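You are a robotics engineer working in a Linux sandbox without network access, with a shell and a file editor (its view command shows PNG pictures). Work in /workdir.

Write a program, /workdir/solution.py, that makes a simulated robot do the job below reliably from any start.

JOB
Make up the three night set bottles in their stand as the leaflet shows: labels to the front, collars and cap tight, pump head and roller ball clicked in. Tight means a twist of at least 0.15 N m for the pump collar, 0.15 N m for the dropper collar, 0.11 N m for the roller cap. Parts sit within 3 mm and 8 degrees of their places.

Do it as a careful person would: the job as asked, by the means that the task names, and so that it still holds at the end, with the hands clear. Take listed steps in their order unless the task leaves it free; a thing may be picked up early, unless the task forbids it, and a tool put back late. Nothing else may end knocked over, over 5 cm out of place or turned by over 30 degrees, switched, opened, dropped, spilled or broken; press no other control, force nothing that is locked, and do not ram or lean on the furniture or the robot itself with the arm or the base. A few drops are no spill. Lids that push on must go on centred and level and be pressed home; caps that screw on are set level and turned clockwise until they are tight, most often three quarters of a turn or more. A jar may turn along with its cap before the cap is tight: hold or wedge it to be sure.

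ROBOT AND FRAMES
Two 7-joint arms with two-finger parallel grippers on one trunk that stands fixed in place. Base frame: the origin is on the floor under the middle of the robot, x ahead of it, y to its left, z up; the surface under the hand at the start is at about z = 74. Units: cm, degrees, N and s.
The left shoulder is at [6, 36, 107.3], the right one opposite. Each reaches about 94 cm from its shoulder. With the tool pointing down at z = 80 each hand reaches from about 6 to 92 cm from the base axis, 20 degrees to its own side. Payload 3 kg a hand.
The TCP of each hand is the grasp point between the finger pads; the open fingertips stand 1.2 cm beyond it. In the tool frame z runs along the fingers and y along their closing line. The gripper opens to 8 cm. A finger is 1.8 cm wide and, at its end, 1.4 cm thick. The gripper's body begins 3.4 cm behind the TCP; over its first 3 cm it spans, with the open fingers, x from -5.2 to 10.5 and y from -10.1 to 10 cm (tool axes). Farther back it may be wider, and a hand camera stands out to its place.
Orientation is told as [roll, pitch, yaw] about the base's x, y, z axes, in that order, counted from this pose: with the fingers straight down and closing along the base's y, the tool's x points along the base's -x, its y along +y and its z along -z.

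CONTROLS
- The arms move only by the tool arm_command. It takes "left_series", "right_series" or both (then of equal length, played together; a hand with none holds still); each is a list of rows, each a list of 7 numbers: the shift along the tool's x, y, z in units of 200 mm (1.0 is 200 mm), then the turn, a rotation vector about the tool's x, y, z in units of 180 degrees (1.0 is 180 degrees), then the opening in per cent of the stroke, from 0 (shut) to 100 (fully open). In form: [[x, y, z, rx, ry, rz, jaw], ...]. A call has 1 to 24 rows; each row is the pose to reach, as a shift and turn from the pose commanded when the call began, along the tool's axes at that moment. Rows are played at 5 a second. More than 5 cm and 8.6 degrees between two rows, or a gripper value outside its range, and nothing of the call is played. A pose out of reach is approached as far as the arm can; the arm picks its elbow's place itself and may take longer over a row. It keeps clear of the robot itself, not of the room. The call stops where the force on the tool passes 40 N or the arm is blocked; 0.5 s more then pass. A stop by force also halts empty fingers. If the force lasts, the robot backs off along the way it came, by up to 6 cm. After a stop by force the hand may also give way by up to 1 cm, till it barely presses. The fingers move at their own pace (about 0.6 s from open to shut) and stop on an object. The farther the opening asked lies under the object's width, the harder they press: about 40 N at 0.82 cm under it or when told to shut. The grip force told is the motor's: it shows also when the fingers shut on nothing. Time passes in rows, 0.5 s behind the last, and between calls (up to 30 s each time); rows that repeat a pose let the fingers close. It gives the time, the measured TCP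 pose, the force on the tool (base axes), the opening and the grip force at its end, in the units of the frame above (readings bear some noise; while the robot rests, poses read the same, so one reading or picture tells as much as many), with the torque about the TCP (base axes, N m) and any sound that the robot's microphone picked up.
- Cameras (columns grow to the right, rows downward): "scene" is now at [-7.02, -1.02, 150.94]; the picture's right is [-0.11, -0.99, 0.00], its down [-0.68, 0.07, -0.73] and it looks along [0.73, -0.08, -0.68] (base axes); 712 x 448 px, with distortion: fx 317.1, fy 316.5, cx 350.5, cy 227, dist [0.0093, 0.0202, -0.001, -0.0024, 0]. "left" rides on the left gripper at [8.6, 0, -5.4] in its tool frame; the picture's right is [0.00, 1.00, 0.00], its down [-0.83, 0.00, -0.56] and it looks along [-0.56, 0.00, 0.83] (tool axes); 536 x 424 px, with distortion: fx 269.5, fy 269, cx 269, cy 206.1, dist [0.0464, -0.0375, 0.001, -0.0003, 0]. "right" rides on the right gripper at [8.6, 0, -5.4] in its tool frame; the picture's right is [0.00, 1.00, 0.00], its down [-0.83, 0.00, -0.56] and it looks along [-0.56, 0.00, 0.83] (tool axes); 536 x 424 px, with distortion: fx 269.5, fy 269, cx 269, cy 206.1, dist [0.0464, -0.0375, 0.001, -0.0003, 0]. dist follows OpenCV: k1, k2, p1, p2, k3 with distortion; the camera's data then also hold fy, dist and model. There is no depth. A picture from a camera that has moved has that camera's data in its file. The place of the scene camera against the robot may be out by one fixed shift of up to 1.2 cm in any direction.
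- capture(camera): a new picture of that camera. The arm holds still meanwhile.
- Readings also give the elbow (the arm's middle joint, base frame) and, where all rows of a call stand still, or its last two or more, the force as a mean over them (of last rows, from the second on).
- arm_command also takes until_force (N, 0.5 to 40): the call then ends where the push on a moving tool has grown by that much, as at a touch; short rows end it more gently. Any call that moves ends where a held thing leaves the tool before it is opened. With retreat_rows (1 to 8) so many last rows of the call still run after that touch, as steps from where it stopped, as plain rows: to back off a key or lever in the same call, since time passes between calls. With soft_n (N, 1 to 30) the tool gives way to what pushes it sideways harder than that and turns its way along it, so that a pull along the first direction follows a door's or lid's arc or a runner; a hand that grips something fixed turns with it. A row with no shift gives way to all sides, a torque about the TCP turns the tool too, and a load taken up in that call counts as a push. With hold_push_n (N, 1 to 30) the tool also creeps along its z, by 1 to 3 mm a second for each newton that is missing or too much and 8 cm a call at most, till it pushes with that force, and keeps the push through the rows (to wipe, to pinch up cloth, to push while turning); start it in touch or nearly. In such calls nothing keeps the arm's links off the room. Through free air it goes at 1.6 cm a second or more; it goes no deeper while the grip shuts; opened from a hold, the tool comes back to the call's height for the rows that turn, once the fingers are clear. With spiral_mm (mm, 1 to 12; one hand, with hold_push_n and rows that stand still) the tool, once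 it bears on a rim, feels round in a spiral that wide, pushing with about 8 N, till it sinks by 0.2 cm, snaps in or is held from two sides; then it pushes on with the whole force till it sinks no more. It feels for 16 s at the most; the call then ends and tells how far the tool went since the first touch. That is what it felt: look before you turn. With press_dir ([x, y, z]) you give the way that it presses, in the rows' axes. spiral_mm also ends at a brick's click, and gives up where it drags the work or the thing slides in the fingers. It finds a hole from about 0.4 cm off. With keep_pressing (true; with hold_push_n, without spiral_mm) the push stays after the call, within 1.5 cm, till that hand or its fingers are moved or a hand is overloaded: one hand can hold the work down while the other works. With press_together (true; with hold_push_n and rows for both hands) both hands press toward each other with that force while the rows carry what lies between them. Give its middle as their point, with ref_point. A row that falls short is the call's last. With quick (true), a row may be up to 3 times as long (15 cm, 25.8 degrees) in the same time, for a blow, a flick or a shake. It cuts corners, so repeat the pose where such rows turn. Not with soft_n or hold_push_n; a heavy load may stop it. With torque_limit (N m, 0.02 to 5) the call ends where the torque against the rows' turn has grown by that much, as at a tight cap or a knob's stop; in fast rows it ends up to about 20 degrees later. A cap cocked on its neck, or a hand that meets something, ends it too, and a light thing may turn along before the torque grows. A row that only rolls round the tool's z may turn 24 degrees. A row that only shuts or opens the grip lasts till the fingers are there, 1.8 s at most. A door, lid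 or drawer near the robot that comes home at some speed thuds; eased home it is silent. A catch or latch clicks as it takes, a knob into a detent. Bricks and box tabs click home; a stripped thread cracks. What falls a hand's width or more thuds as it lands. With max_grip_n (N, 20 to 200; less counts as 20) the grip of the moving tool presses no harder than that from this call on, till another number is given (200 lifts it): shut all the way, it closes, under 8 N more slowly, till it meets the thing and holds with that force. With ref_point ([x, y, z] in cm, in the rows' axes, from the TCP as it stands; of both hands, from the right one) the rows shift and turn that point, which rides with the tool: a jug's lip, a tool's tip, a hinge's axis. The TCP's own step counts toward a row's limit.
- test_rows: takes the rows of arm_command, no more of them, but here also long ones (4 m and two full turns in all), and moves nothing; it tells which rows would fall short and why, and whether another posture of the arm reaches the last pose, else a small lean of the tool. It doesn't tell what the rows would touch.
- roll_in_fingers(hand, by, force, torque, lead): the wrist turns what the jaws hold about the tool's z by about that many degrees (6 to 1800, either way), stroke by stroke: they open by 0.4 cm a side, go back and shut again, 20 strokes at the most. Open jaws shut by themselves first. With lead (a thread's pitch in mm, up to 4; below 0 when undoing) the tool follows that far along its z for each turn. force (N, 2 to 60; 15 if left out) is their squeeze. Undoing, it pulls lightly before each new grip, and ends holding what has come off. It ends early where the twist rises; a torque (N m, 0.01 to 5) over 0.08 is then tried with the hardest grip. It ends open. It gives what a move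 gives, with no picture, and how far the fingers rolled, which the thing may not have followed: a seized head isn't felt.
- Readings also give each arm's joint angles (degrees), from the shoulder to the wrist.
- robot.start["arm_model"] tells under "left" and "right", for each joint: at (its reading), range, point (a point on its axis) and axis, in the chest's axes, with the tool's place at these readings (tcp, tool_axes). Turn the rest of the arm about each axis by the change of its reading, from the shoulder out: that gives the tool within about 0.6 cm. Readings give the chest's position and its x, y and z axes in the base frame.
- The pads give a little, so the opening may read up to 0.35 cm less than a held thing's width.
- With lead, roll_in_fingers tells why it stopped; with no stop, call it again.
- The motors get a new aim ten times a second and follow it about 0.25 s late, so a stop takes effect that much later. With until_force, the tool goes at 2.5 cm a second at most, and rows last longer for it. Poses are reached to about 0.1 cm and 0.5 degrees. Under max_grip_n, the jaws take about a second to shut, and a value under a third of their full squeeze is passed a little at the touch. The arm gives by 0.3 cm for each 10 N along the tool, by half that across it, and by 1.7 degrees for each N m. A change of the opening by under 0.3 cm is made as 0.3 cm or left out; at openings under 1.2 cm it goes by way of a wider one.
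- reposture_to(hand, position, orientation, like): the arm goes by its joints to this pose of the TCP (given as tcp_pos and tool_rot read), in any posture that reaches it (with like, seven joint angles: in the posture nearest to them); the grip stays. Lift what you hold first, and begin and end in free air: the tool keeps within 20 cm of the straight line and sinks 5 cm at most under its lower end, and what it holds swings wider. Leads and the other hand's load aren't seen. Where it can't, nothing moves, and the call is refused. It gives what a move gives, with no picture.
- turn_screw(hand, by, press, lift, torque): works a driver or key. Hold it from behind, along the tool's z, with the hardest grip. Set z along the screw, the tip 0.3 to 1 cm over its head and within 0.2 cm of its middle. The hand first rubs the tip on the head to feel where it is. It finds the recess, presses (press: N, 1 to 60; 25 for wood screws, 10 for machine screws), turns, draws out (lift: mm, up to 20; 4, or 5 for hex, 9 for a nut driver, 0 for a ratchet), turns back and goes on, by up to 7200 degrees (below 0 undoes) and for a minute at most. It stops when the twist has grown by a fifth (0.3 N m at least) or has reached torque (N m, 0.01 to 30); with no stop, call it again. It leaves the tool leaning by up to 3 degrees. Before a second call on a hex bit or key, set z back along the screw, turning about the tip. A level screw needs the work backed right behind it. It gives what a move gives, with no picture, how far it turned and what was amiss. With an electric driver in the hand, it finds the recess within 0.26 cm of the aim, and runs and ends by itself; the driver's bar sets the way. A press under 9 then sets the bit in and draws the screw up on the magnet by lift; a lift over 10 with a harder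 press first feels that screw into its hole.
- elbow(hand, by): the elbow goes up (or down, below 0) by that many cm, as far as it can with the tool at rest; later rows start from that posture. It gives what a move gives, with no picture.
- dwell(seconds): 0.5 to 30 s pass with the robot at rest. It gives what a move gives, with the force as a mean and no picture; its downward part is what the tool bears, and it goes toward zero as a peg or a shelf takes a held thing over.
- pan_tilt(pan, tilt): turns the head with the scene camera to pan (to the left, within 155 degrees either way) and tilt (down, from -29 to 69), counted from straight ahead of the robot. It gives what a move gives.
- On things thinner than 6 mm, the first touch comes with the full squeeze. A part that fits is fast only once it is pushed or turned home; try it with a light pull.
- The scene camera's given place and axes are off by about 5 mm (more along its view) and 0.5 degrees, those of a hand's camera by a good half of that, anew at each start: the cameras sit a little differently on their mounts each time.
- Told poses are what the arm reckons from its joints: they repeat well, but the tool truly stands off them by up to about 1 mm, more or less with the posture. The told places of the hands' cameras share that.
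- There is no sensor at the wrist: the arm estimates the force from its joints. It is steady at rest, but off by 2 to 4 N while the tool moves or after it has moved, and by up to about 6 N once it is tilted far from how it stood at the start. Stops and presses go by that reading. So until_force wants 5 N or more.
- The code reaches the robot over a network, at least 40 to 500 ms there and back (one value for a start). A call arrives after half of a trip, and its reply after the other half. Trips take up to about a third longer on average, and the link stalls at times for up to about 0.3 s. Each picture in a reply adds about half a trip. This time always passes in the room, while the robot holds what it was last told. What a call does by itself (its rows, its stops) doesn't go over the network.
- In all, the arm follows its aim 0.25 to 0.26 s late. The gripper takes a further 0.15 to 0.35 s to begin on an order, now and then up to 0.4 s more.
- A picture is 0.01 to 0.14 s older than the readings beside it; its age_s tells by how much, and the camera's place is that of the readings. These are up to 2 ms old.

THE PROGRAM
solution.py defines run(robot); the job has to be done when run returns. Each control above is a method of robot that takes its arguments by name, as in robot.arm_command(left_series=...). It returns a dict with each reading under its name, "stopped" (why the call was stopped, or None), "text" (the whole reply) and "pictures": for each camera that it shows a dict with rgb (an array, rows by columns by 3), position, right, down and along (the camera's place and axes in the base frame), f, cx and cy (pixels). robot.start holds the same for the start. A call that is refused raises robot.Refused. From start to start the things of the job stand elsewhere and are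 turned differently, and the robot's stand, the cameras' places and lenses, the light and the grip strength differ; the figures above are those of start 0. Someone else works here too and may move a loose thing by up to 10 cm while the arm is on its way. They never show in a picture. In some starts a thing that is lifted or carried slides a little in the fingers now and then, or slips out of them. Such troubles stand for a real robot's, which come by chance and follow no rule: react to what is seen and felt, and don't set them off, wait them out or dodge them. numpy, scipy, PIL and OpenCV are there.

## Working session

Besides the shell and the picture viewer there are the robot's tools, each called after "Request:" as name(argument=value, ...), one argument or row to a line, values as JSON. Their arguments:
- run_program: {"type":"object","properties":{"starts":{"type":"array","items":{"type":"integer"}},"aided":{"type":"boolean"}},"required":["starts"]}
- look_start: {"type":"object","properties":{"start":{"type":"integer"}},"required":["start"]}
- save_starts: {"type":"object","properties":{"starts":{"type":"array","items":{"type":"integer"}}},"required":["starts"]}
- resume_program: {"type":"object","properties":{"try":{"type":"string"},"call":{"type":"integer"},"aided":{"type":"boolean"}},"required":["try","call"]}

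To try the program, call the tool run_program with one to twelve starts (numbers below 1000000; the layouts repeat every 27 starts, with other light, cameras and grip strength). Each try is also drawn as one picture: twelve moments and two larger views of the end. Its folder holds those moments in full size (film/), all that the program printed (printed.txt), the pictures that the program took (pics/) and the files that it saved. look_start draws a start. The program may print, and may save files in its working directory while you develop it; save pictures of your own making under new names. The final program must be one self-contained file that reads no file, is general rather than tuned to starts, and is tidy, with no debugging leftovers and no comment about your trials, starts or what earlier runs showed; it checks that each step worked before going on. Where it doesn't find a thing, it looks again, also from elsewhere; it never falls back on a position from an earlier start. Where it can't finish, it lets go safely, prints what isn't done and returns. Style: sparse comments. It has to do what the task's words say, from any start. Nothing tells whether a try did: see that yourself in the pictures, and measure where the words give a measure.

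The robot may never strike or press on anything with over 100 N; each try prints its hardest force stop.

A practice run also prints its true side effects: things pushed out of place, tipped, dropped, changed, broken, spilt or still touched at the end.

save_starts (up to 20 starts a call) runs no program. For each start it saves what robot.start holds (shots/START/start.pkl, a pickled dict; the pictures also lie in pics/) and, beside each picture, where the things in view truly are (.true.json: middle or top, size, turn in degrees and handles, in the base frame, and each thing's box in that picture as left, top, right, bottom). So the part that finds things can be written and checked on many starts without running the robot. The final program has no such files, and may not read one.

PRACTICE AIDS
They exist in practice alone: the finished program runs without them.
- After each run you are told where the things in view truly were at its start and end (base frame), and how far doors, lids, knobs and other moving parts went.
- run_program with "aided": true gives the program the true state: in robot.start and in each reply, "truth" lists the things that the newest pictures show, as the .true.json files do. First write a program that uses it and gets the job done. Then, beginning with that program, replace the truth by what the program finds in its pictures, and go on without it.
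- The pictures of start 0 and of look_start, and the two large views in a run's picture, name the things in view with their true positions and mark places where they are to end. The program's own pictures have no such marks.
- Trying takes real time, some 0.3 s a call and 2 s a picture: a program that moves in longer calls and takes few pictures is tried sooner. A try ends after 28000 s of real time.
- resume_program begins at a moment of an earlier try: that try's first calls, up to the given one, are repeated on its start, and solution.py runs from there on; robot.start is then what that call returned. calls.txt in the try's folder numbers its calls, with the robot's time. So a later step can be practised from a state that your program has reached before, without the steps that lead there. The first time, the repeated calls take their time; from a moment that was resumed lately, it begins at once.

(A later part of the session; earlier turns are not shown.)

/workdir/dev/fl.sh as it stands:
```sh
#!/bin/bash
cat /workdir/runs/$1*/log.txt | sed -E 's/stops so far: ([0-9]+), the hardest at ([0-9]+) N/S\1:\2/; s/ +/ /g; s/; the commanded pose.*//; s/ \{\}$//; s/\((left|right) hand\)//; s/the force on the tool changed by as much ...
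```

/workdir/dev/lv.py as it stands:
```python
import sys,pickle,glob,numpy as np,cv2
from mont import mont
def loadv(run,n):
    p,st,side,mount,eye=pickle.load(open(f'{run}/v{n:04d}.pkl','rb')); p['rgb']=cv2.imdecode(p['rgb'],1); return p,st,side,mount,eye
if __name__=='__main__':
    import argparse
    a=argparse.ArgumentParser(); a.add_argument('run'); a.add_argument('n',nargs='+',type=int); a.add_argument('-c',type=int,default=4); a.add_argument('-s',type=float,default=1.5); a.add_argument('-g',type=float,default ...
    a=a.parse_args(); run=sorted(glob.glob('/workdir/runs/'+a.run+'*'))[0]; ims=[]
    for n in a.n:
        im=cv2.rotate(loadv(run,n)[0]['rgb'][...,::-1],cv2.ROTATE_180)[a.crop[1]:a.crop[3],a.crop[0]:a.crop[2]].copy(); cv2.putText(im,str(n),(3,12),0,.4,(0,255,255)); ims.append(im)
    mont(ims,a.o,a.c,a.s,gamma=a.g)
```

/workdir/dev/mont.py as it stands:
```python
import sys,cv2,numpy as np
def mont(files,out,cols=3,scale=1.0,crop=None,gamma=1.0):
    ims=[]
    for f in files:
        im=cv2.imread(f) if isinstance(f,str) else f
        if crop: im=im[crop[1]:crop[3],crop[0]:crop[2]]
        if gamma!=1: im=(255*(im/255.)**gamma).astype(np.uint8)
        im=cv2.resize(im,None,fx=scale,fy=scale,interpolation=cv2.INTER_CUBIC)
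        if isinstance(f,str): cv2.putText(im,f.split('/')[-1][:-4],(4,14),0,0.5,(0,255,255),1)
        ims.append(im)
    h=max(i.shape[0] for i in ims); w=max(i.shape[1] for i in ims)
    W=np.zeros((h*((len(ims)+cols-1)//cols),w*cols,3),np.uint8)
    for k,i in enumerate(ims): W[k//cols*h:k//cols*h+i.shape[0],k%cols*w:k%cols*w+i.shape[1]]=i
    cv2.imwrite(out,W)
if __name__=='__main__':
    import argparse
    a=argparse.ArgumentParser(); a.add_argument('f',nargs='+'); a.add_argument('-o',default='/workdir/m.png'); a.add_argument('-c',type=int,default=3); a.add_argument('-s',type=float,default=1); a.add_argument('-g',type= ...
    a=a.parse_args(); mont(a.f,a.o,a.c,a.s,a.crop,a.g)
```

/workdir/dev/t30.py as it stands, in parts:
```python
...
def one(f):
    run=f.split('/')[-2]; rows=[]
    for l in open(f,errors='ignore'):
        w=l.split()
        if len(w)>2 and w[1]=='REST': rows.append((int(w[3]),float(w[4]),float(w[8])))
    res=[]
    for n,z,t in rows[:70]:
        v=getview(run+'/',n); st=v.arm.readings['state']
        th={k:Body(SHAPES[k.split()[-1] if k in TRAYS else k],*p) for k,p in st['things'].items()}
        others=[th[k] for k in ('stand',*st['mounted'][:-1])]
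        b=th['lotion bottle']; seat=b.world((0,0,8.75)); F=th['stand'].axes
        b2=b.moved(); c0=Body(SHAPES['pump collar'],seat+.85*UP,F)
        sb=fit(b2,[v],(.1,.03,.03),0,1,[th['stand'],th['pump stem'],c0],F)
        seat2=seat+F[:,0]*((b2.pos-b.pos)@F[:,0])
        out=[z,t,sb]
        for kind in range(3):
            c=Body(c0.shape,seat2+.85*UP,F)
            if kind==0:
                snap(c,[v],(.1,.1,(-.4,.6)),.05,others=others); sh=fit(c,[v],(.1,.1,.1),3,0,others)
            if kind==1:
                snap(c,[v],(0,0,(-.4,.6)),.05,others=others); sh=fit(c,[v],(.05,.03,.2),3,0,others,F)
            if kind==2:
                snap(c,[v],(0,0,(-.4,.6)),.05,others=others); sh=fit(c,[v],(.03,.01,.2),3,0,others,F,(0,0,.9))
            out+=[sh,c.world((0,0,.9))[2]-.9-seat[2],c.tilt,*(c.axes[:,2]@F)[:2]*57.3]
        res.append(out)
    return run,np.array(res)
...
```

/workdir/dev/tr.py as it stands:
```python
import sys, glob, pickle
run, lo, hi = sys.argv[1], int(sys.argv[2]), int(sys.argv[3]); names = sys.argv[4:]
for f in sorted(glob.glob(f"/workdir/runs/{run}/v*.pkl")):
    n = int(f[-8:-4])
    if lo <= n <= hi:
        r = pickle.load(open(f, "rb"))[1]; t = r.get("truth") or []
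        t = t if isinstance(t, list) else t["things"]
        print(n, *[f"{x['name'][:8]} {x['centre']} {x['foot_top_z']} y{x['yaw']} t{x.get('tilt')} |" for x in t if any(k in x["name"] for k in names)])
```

```bash
cd /workdir/runs; for s in 64 56; do echo "== $s"; grep -a -E -- "-- (stroke|thread_left) pump collar" 088_start$s/log.txt | sed -E 's/ fit\[.*//; s/true //; s/pump collar//' | cut -c1-110 | tail -28 | paste - - ; done; for s in 57 58 60 62 55 59; do grep -a -E -- "-- stroke pump collar \((120|90)" 088_start$s/log.txt | cut -c1-100|tr '\n' ' '; echo; done; grep -a -h -E -- "-- measure pump head|-- sits pump head" 088_start*/log.txt 080_start*/log.txt | cut -c1-170; grep -a -h -A14 -E "slipped" 0[68]*_start*/log.txt | grep -a -E "CALL FAILED|measure" | cut -c1-150
```

```text
== 64
[221] -- stroke  (90, 11, 0.5) 90 False Tz -0.01 	[994] -- stroke  (120, 11, 0.8) 120 False Tz 0.04 
[1014] -- stroke  (150, 11, 0.3) 25 True Tz 0.1 	[1015] -- thread_left  0.84 [69.6, 2.4, 85.1] y-130.0 t0 stand -101.0
[1026] -- stroke  (25, 18, 1.0) 25 False Tz 0.18 	[1027] -- thread_left  0.76 [69.7, 2.3, 85.1] y-156.0 t0 stand -101.0
[1035] -- stroke  (150, 11, 0.3) 150 False Tz 0.0 	[1036] -- thread_left  0.69 [69.7, 2.3, 84.9] y54.0 t0 stand -101.0
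[1043] -- stroke  (150, 11, 0.3) 150 False Tz 0.13 	[1044] -- thread_left  0.52 [69.6, 2.4, 84.8] y-95.0 t0 stand -101.0
[1051] -- stroke  (150, 11, 0.3) 150 False Tz -0.01 	[1052] -- thread_left  0.42 [69.7, 2.4, 84.7] y115.0 t0 stand -101.0
[1060] -- stroke  (150, 11, 0.3) 150 False Tz 0.15 	[1061] -- thread_left  0.31 [69.7, 2.4, 84.6] y-35.0 t0 stand -101.0
[1067] -- stroke  (150, 11, 0.3) 108 True Tz 0.14 	[1068] -- thread_left  0.19 [69.6, 2.4, 84.5] y-142.0 t0 stand -101.0
[1077] -- stroke  (150, 11, 0.3) 34 True Tz -0.02 	[1078] -- thread_left  -0.04 [69.6, 2.4, 84.5] y-171.0 t0 stand -101.0
[1085] -- stroke  (150, 11, 0.3) 5 True Tz 0.03 	[1086] -- thread_left  0.01 [69.6, 2.4, 84.5] y-172.0 t0 stand -101.0
== 56
[220] -- stroke  (90, 11, 0.5) 90 False Tz -0.05 	[1274] -- stroke  (120, 11, 0.8) 120 False Tz -0.07 
[1295] -- stroke  (150, 11, 0.3) 150 False Tz 0.01 	[1296] -- thread_left  0.69 [69.8, 13.5, 85.0] y-124.0 t0 stand -94.0
[1303] -- stroke  (150, 11, 0.3) 150 False Tz -0.04 	[1304] -- thread_left  0.52 [69.8, 13.5, 84.9] y85.0 t0 stand -94.0
[1312] -- stroke  (150, 11, 0.3) 150 False Tz -0.01 	[1313] -- thread_left  0.39 [69.8, 13.5, 84.7] y-66.0 t0 stand -94.0
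[1322] -- stroke  (150, 11, 0.3) 150 False Tz 0.05 	[1323] -- thread_left  0.05 [69.8, 13.5, 84.6] y144.0 t0 stand -94.0
[1330] -- stroke  (150, 11, 0.3) 150 False Tz 0.11 	[1331] -- thread_left  -0.08 [69.8, 13.5, 84.5] y-7.0 t0 stand -94.0
[1338] -- stroke  (150, 11, 0.3) 26 True Tz -0.03 	[1339] -- thread_left  0.22 [69.8, 13.5, 84.5] y-33.0 t0 stand -94.0
[1345] -- stroke  (150, 11, 0.3) 4 True Tz -0.08 	[1346] -- thread_left  0.22 [69.8, 13.6, 84.5] y-38.0 t0 stand -94.0
[254] -- stroke pump collar (90, 11, 0.5) 90 False Tz -0.07  [485] -- stroke pump collar (120, 11, 0.8) 120 False Tz -0.07  
[216] -- stroke pump collar (90, 11, 0.5) 90 False Tz 0.01  [872] -- stroke pump collar (120, 11, 0.8) 120 False Tz 0.0  
[215] -- stroke pump collar (90, 11, 0.5) 90 False Tz -0.21  [345] -- stroke pump collar (120, 11, 0.8) 120 False Tz -0.19  
[223] -- stroke pump collar (90, 11, 0.5) 90 False Tz -0.11  [372] -- stroke pump collar (120, 11, 0.8) 120 False Tz 0.12  
[223] -- stroke pump collar (90, 11, 0.5) 90 False Tz -0.06  
[224] -- stroke pump collar (90, 11, 0.5) 90 False Tz 0.13  [1966] -- stroke pump collar (120, 11, 0.8) 120 False Tz -0.07  
[1355] -- measure pump head [74.53 33.45 74.44] e[ 0.07 -0.05  0.04] eyaw 1.1 tilt 0.0/0 fit[0.66] like[0.5]
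[1374] -- sits pump head True miss [ 0.05  0.05 -0.15] [69.86 13.55 86.35] e[0.02 0.01 0.05] eyaw 1.0 tilt 1.3/0 fit[0.5]
[577] -- measure pump head [69.54 28.44 74.41] e[-0.01 -0.06  0.01] eyaw 1.6 tilt 0.0/0 fit[0.82] like[0.53]
[599] -- sits pump head True miss [-0.03 -0.04 -0.13] [73.57 10.47 86.33] e[ 0.03 -0.05  0.03] eyaw 1.5 tilt 0.5/0 fit[0.51]
[948] -- measure pump head [70.31 17.03 74.39] e[ 0.   -0.05 -0.01] eyaw 1.2 tilt 0.0/0 fit[0.8] like[0.52]
[968] -- sits pump head True miss [-0.01  0.02  0.08] [66.9   1.46 86.32] e[-0.05  0.    0.02] eyaw 0.5 tilt 0.6/0 fit[0.7]
[450] -- measure pump head [74.53 18.49 74.42] e[-0.03 -0.02  0.02] eyaw 1.0 tilt 0.0/0 fit[0.67] like[0.53]
[470] -- sits pump head True miss [-0.   -0.02 -0.04] [65.97  2.94 86.4 ] e[0.02 0.08 0.1 ] eyaw 1.7 tilt 0.7/0 fit[0.55]
[461] -- measure pump head [69.92 18.57 74.42] e[ 0.02 -0.12  0.02] eyaw 1.8 tilt 0.0/0 fit[0.86] like[0.55]
[484] -- sits pump head True miss [-0.07 -0.03  0.05] [68.06  3.19 86.38] e[-0.09 -0.07  0.08] eyaw 0.8 tilt 0.3/0 fit[0.63]
[1095] -- measure pump head [74.44 18.45 74.42] e[-0.02 -0.06  0.02] eyaw 1.6 tilt 0.0/0 fit[0.85] like[0.55]
[1116] -- sits pump head True miss [-0.06  0.03  0.01] [69.61  2.32 86.31] e[-0.12 -0.01  0.01] eyaw 0.9 tilt 0.9/1 fit[0.67]
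[496] -- measure pump head [74.5  18.47 74.44] e[-0.06 -0.03  0.04] eyaw 2.1 tilt 0.0/0 fit[0.78] like[0.54]
[517] -- sits pump head True miss [-0.04  0.09 -0.02] [66.34  0.95 86.36] e[-0.01  0.    0.06] eyaw 1.0 tilt 1.2/1 fit[0.63]
[128]   CALL FAILED arm_command the serum bottle slipped out of the fingers
[134] -- measure serum bottle [70.32  1.15 74.94] e[ 0.02 -0.05  0.14] eyaw -90.0 tilt 0.8/0 fit[0.6] like[0.38]
[351]   CALL FAILED arm_command the serum bottle slipped out of the fingers
[112]   CALL FAILED arm_command the eye gel bottle slipped out of the fingers
```

```bash
cd /workdir/runs; n=$(grep -a -n "== start_thread" 088_start65/log.txt | head -1 | cut -d: -f1); sed -n "$((n-16)),$((n+2))p" 088_start65/log.txt | cut -c1-230; echo; n=$(grep -a -n "== start_thread" 088_start60/log.txt | head -1 | cut -d: -f1); sed -n "$((n-9)),$((n+1))p" 088_start60/log.txt | cut -c1-230; python3 ../dev/tr.py 088_start65 170 260 "pump collar" "pump stem" | tail -12
```

```text
[240]   422s l arm_1  p[74.01 37.01 76.75] r[0.1, -0.3, 0.1] F[0.2, 1.0, -0.9] Tz-0.03 g3.16/26.5
[240] -- pick pump collar left yaw 0 pitch -0 gap 3.16
[241]   424s l arm_7  p[74.06 37.02 92.8 ] r[0.1, -0.3, 0.1] F[0.5, 0.5, -2.3] Tz-0.15 g3.16/26.5
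[242]   427s l arm_9  p[70.59 10.24 92.73] r[-0.1, -0.1, 3.2] F[-0.1, 1.1, -0.9] Tz-0.06 g3.16/26.8
[243]   428s l arm_2  p[70.7  10.21 90.18] r[-0.1, -0.6, 3.7] F[-0.4, 2.8, 0.1] Tz-0.01 g3.16/27.0
[244]   capture left
[244] -- check_load pump collar False [70.69 10.21 88.76] e[-0.01  0.01 -0.04] tilt 0.3/0 fit[0.47]
[244] -- still_there stand True fit[0.56]
[245]   429s l arm_4  p[70.65 10.19 87.66] r[0.4, -0.6, 4.2] F[1.3, 3.2, -0.2] Tz0.03 g3.16/26.6
[246]   430s l arm_2  p[70.64 10.17 87.37] r[0.1, -0.1, 3.3] F[-0.1, 1.3, 1.4] Tz0.04 g3.16/26.9
[247]   431s l arm_2  p[70.62 10.2  87.41] r[0.1, -0.1, 3.4] F[0.8, 1.4, 1.9] Tz0.04 g3.16/26.6
[248]   432s l arm_2  p[70.68 10.22 87.37] r[0.1, -0.1, 3.4] F[0.2, 1.3, -0.2] Tz-0.04 g3.16/27.1
[249]   436s l arm_20 {'until_force': 6} p[70.74 10.24 86.05] r[0.1, -0.1, 3.4] F[-1.2, 0.5, 0.7] Tz-0.06 g3.16/26.9 stopped in row 18 (left hand): the force on the tool changed by as much as was asked; the commanded pose now lies
[249] -- lower pump collar left 0.11 [0.07 0.03 0.11]
[250]   438s l arm_3  p[70.75 10.24 86.05] r[0.1, -0.1, 3.4] F[-1.0, 0.7, 0.4] Tz-0.07 g4.13/0.1
[251]   439s l arm_3  p[70.67 10.23 89.04] r[0.1, -0.1, 3.4] F[0.5, 1.6, -2.1] Tz-0.14 g4.13/0.0
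[251] == start_thread
[252]   441s l arm_10  p[71.34  9.17 92.93] r[0.0, 0.2, -53.9] F[0.2, 0.7, -0.6] Tz-0.05 g4.13/0.0
[253]   capture left

[198]   capture left
[198] -- check_load pump collar False [66.08  2.99 88.84] e[ 0.08  0.09 -0.06] tilt 0.1/0 fit[0.52]
[198] -- still_there stand True fit[0.61]
[199]   353s l arm_4  p[66.03  2.91 87.65] r[0.1, -0.2, 6.2] F[-1.7, 0.2, -0.8] Tz-0.1 g3.15/31.8
[200]   354s l arm_2  p[66.03  2.89 87.47] r[0.1, -0.2, 6.2] F[-1.3, -0.7, -1.0] Tz-0.08 g3.15/31.7
[201]   358s l arm_20 {'until_force': 6} p[66.06  2.87 86.05] r[0.1, -0.2, 6.2] F[-0.9, -0.5, 0.0] Tz-0.12 g3.15/32.4 stopped in row 19 (left hand): the force on the tool changed by as much as was asked; the commanded pose now lie
[201] -- lower pump collar left 0.07 [ 0.02 -0.03  0.07]
[202]   360s l arm_3  p[66.07  2.86 86.05] r[0.1, -0.2, 6.2] F[-0.8, -0.8, -0.3] Tz-0.12 g4.13/0.0
[203]   361s l arm_3  p[66.02  2.9  89.05] r[0.1, -0.2, 6.2] F[-0.5, -0.2, -2.5] Tz-0.22 g4.13/0.1
[203] == start_thread
[204]   364s l arm_10  p[66.67  1.86 92.98] r[-0.1, 0.1, -51.0] F[-1.6, -0.1, -2.3] Tz-0.11 g4.13/0.0
208 pump ste [81.5, 41.0, 79.8] [74.6, 85.0] y-90.0 t0 | pump col [74.0, 37.0, 75.3] [74.4, 76.2] y-90.0 t0 |
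215 pump ste [70.5, 10.2, 92.8] [87.6, 98.0] y-87.0 t0 | pump col [74.0, 37.0, 75.3] [74.4, 76.2] y-90.0 t0 |
224 pump ste [70.6, 10.2, 83.1] [77.9, 88.4] y-87.0 t2 | pump col [74.0, 37.0, 75.3] [74.4, 76.2] y-90.0 t0 |
226 pump ste [70.6, 10.2, 83.1] [77.9, 88.4] y-87.0 t2 | pump col [74.0, 37.0, 75.3] [74.4, 76.2] y-90.0 t0 |
228 pump ste [70.6, 10.2, 83.1] [77.9, 88.4] y-87.0 t2 | pump col [74.0, 37.0, 75.3] [74.4, 76.2] y-90.0 t0 |
230 pump ste [70.6, 10.2, 83.1] [77.9, 88.4] y-87.0 t2 | pump col [74.0, 37.0, 75.3] [74.4, 76.2] y-90.0 t0 |
232 pump ste [70.6, 10.2, 83.1] [77.9, 88.4] y-87.0 t2 | pump col [74.0, 37.0, 75.3] [74.4, 76.2] y-90.0 t0 |
234 pump ste [70.6, 10.2, 83.1] [77.9, 88.4] y-87.0 t2 | pump col [74.0, 37.0, 75.3] [74.4, 76.2] y-90.0 t0 |
236 pump ste [70.6, 10.2, 83.1] [77.9, 88.4] y-87.0 t2 | pump col [74.0, 37.0, 75.3] [74.4, 76.2] y-90.0 t0 |
244 pump ste [70.6, 10.2, 83.1] [77.9, 88.4] y-87.0 t2 | pump col [70.7, 10.2, 89.7] [88.8, 90.6] y-86.0 t0 |
253 pump ste [70.6, 10.2, 83.1] [77.9, 88.4] y-113.0 t2 | pump col [70.4, 10.2, 86.5] [85.0, 88.0] y-161.0 t19 |
255 pump ste [70.6, 10.2, 83.1] [77.9, 88.4] y-113.0 t2 | pump col [70.4, 10.2, 86.5] [85.0, 88.0] y-161.0 t19 |
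```

```bash
cd /workdir/runs; n=$(grep -a -n "!! " 088_start64/log.txt | sed -n 1,6p); echo "$n" | cut -c1-150; m=$(grep -a -n "isn't on its thread" 088_start64/log.txt | head -1 | cut -d: -f1); sed -n "$((m-42)),$((m))p" 088_start64/log.txt | cut -c1-190; python3 ../dev/lv.py 088_start65 244 253 255 257
```

```text
1670:[1365] !! the roller ball doesn't go in
2038:[1635] !! the roller cap isn't on its thread
2053:[1644] !! the roller cap is no longer where it was
2145:[1687] !! the roller cap can't be found
2238:[1731] !! the roller cap can't be found
2331:[1775] !! the roller cap can't be found
[1606]   2059s r arm_2  p[67.36 -9.68 83.26] r[-0.1, 0.2, 148.0] F[1.6, 0.7, -1.6] Tz0.45 g3.38/0.0
[1607]   2061s r arm_4 {'max_grip_n': 40} p[67.36 -9.68 83.26] r[0.0, 0.2, 148.1] F[1.5, 0.4, -1.5] Tz0.45 g2.38/29.1
[1608]   2062s r arm_3  p[67.4  -9.68 83.24] r[0.0, 0.1, 148.1] F[-2.7, -2.4, 12.7] Tz0.38 g2.38/28.4
[1609]   2063s r arm_20 {'torque_limit': 0.25} p[67.4  -9.75 83.26] r[0.2, 0.2, 143.2] F[0.4, 1.3, 1.3] Tz0.24 g2.39/29.3 stopped in row 3 (right hand): the torque grew by the amount asked; 
[1610]   2064s r arm_3  p[67.41 -9.73 83.17] r[0.3, 0.2, 143.2] F[0.7, 0.7, -0.5] Tz0.3 g3.4/0.1
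[1610] -- stroke roller cap (150, 11, 0.25) 5 True Tz 0.24 
[1611]   capture right
[1611] -- track_stand True [68.44 -3.86 74.01] e[-0.06  0.04  0.01] eyaw -0.5 tilt 0.0/0 fit[0.56]
[1611] -- thread_left roller cap 0.28 true [67.3, -9.8, 82.4] y141.0 t0 stand -101.0 fit[0.31]
[1612]   2066s r arm_1  p[67.4  -9.68 83.19] r[0.2, 0.2, 148.5] F[0.3, 0.2, -1.2] Tz0.19 g3.4/0.1
[1613]   2066s r arm_2  p[67.42 -9.7  83.26] r[0.3, 0.2, 148.4] F[1.3, 1.4, -1.7] Tz0.28 g3.4/0.1
[1614]   2067s r arm_2  p[67.31 -9.68 83.17] r[0.2, 0.2, 148.3] F[0.7, 0.0, -1.1] Tz0.22 g3.4/0.0
[1615]   2069s r arm_4 {'max_grip_n': 40} p[67.31 -9.67 83.17] r[0.3, 0.2, 148.3] F[0.6, 0.0, -1.1] Tz0.22 g2.38/29.2
[1616]   2070s r arm_3  p[67.36 -9.66 83.16] r[0.3, 0.1, 148.3] F[-4.1, -2.5, 12.7] Tz0.17 g2.38/29.4
[1617]   2071s r arm_20 {'torque_limit': 0.25} p[67.41 -9.75 83.17] r[0.4, 0.1, 144.5] F[0.7, 0.0, -0.6] Tz0.19 g2.39/29.2 stopped in row 2 (right hand): the torque grew by the amount asked;
[1618]   2073s r arm_3  p[67.39 -9.66 83.17] r[0.4, 0.1, 144.4] F[0.7, 0.5, -0.9] Tz0.17 g3.38/0.0
[1618] -- stroke roller cap (150, 11, 0.25) 4 True Tz 0.19 
[1619]   capture right
[1619] -- track_stand True [68.37 -3.86 74.  ] e[-0.13  0.04  0.  ] eyaw 0.1 tilt 0.0/0 fit[0.78]
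[1619] -- thread_left roller cap 0.27 true [67.3, -9.8, 82.4] y141.0 t0 stand -101.0 fit[0.7]
[1620]   2074s r arm_1  p[67.38 -9.61 83.19] r[0.4, 0.1, 148.2] F[1.9, 0.1, -1.7] Tz0.32 g3.38/0.1
[1621]   2075s r arm_2  p[67.32 -9.7  83.15] r[0.4, 0.1, 148.1] F[1.1, 0.1, -1.1] Tz0.38 g3.38/0.0
[1622]   2076s r arm_4 {'max_grip_n': 40} p[67.33 -9.7  83.15] r[0.4, 0.2, 148.1] F[1.1, -0.1, -1.2] Tz0.38 g2.38/29.0
[1623]   2078s r arm_3  p[67.38 -9.71 83.14] r[0.5, 0.1, 148.1] F[-2.7, -1.9, 10.6] Tz0.35 g2.38/29.0
[1624]   2080s r arm_20 {'torque_limit': 0.25} p[67.36 -9.76 83.09] r[0.4, 0.4, 123.2] F[0.8, 0.1, 1.0] Tz0.18 g2.32/28.8 stopped in row 5 (right hand): the torque grew by the amount asked; 
[1625]   2081s r arm_3  p[67.38 -9.76 83.06] r[0.4, 0.3, 123.2] F[1.3, 0.9, -1.5] Tz0.16 g3.4/0.1
[1625] -- stroke roller cap (150, 11, 0.25) 25 True Tz 0.18 
[1626]   capture right
[1626] -- track_stand True [68.42 -3.9  74.01] e[-0.08 -0.    0.01] eyaw 0.1 tilt 0.0/0 fit[0.83]
[1626] -- thread_left roller cap 0.53 true [67.0, -10.0, 82.5] y138.0 t4 stand -101.0 fit[0.17]
[1627]   2082s r arm_2  p[67.41 -9.68 83.09] r[0.7, 0.0, 148.4] F[2.0, 0.8, 0.1] Tz0.17 g3.38/0.1
[1628]   2084s r arm_2  p[67.38 -9.76 83.2 ] r[-0.1, 0.1, 148.0] F[-0.8, 0.9, -0.4] Tz0.07 g3.4/0.1
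[1629]   2084s r arm_2  p[67.38 -9.72 83.2 ] r[-0.1, 0.1, 148.1] F[1.2, 2.2, -0.6] Tz0.12 g3.4/0.2
[1630]   2086s r arm_4 {'max_grip_n': 40} p[67.38 -9.72 83.16] r[0.0, 0.2, 148.1] F[0.3, 1.7, -1.2] Tz0.17 g2.32/29.3
[1631]   2088s r arm_4  p[67.41 -9.71 83.08] r[0.2, 0.1, 148.1] F[-5.8, -2.7, 18.3] Tz0.24 g2.32/28.9
[1632]   2089s r arm_4 {'torque_limit': 1.0} p[67.39 -9.7  83.07] r[0.2, 0.3, 123.4] F[-5.9, -3.9, 18.8] Tz0.33 g2.32/29.3
[1633]   2090s r arm_3  p[67.34 -9.72 83.07] r[0.1, 0.4, 123.1] F[-0.8, -1.1, 3.6] Tz0.16 g2.32/29.1
[1634]   2092s r arm_3  p[67.35 -9.71 83.08] r[0.1, 0.4, 123.2] F[1.6, 0.9, -0.7] Tz0.14 g3.4/0.1
[1634] -- stroke roller cap (25, 18, 1.0) 25 False Tz 0.33 
[1635]   capture right
[1635] -- track_stand True [68.41 -3.86 74.04] e[-0.09  0.04  0.04] eyaw 0.1 tilt 0.0/0 fit[0.84]
[1635] -- thread_left roller cap 0.55 true [66.9, -10.0, 82.5] y138.0 t4 stand -101.0 fit[0.14]
[1635] !! the roller cap isn't on its threadTraceback (most recent call last):
  File "/workdir/runs/../dev/lv.py", line 10, in <module>
    im=cv2.rotate(loadv(run,n)[0]['rgb'][...,::-1],cv2.ROTATE_180)[a.crop[1]:a.crop[3],a.crop[0]:a.crop[2]].copy(); cv2.putText(im,str(n),(3,12),0,.4,(0,255,255)); ims.append(im)
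                  ~~~~~^^^^^^^
  File "/workdir/runs/../dev/lv.py", line 4, in loadv
    p,st,side,mount,eye=pickle.load(open(f'{run}/v{n:04d}.pkl','rb')); p['rgb']=cv2.imdecode(p['rgb'],1); return p,st,side,mount,eye
                                    ~~~~^^^^^^^^^^^^^^^^^^^^^^^^^^^^
FileNotFoundError: [Errno 2] No such file or directory: '/workdir/runs/088_start65/v0257.pkl'
```

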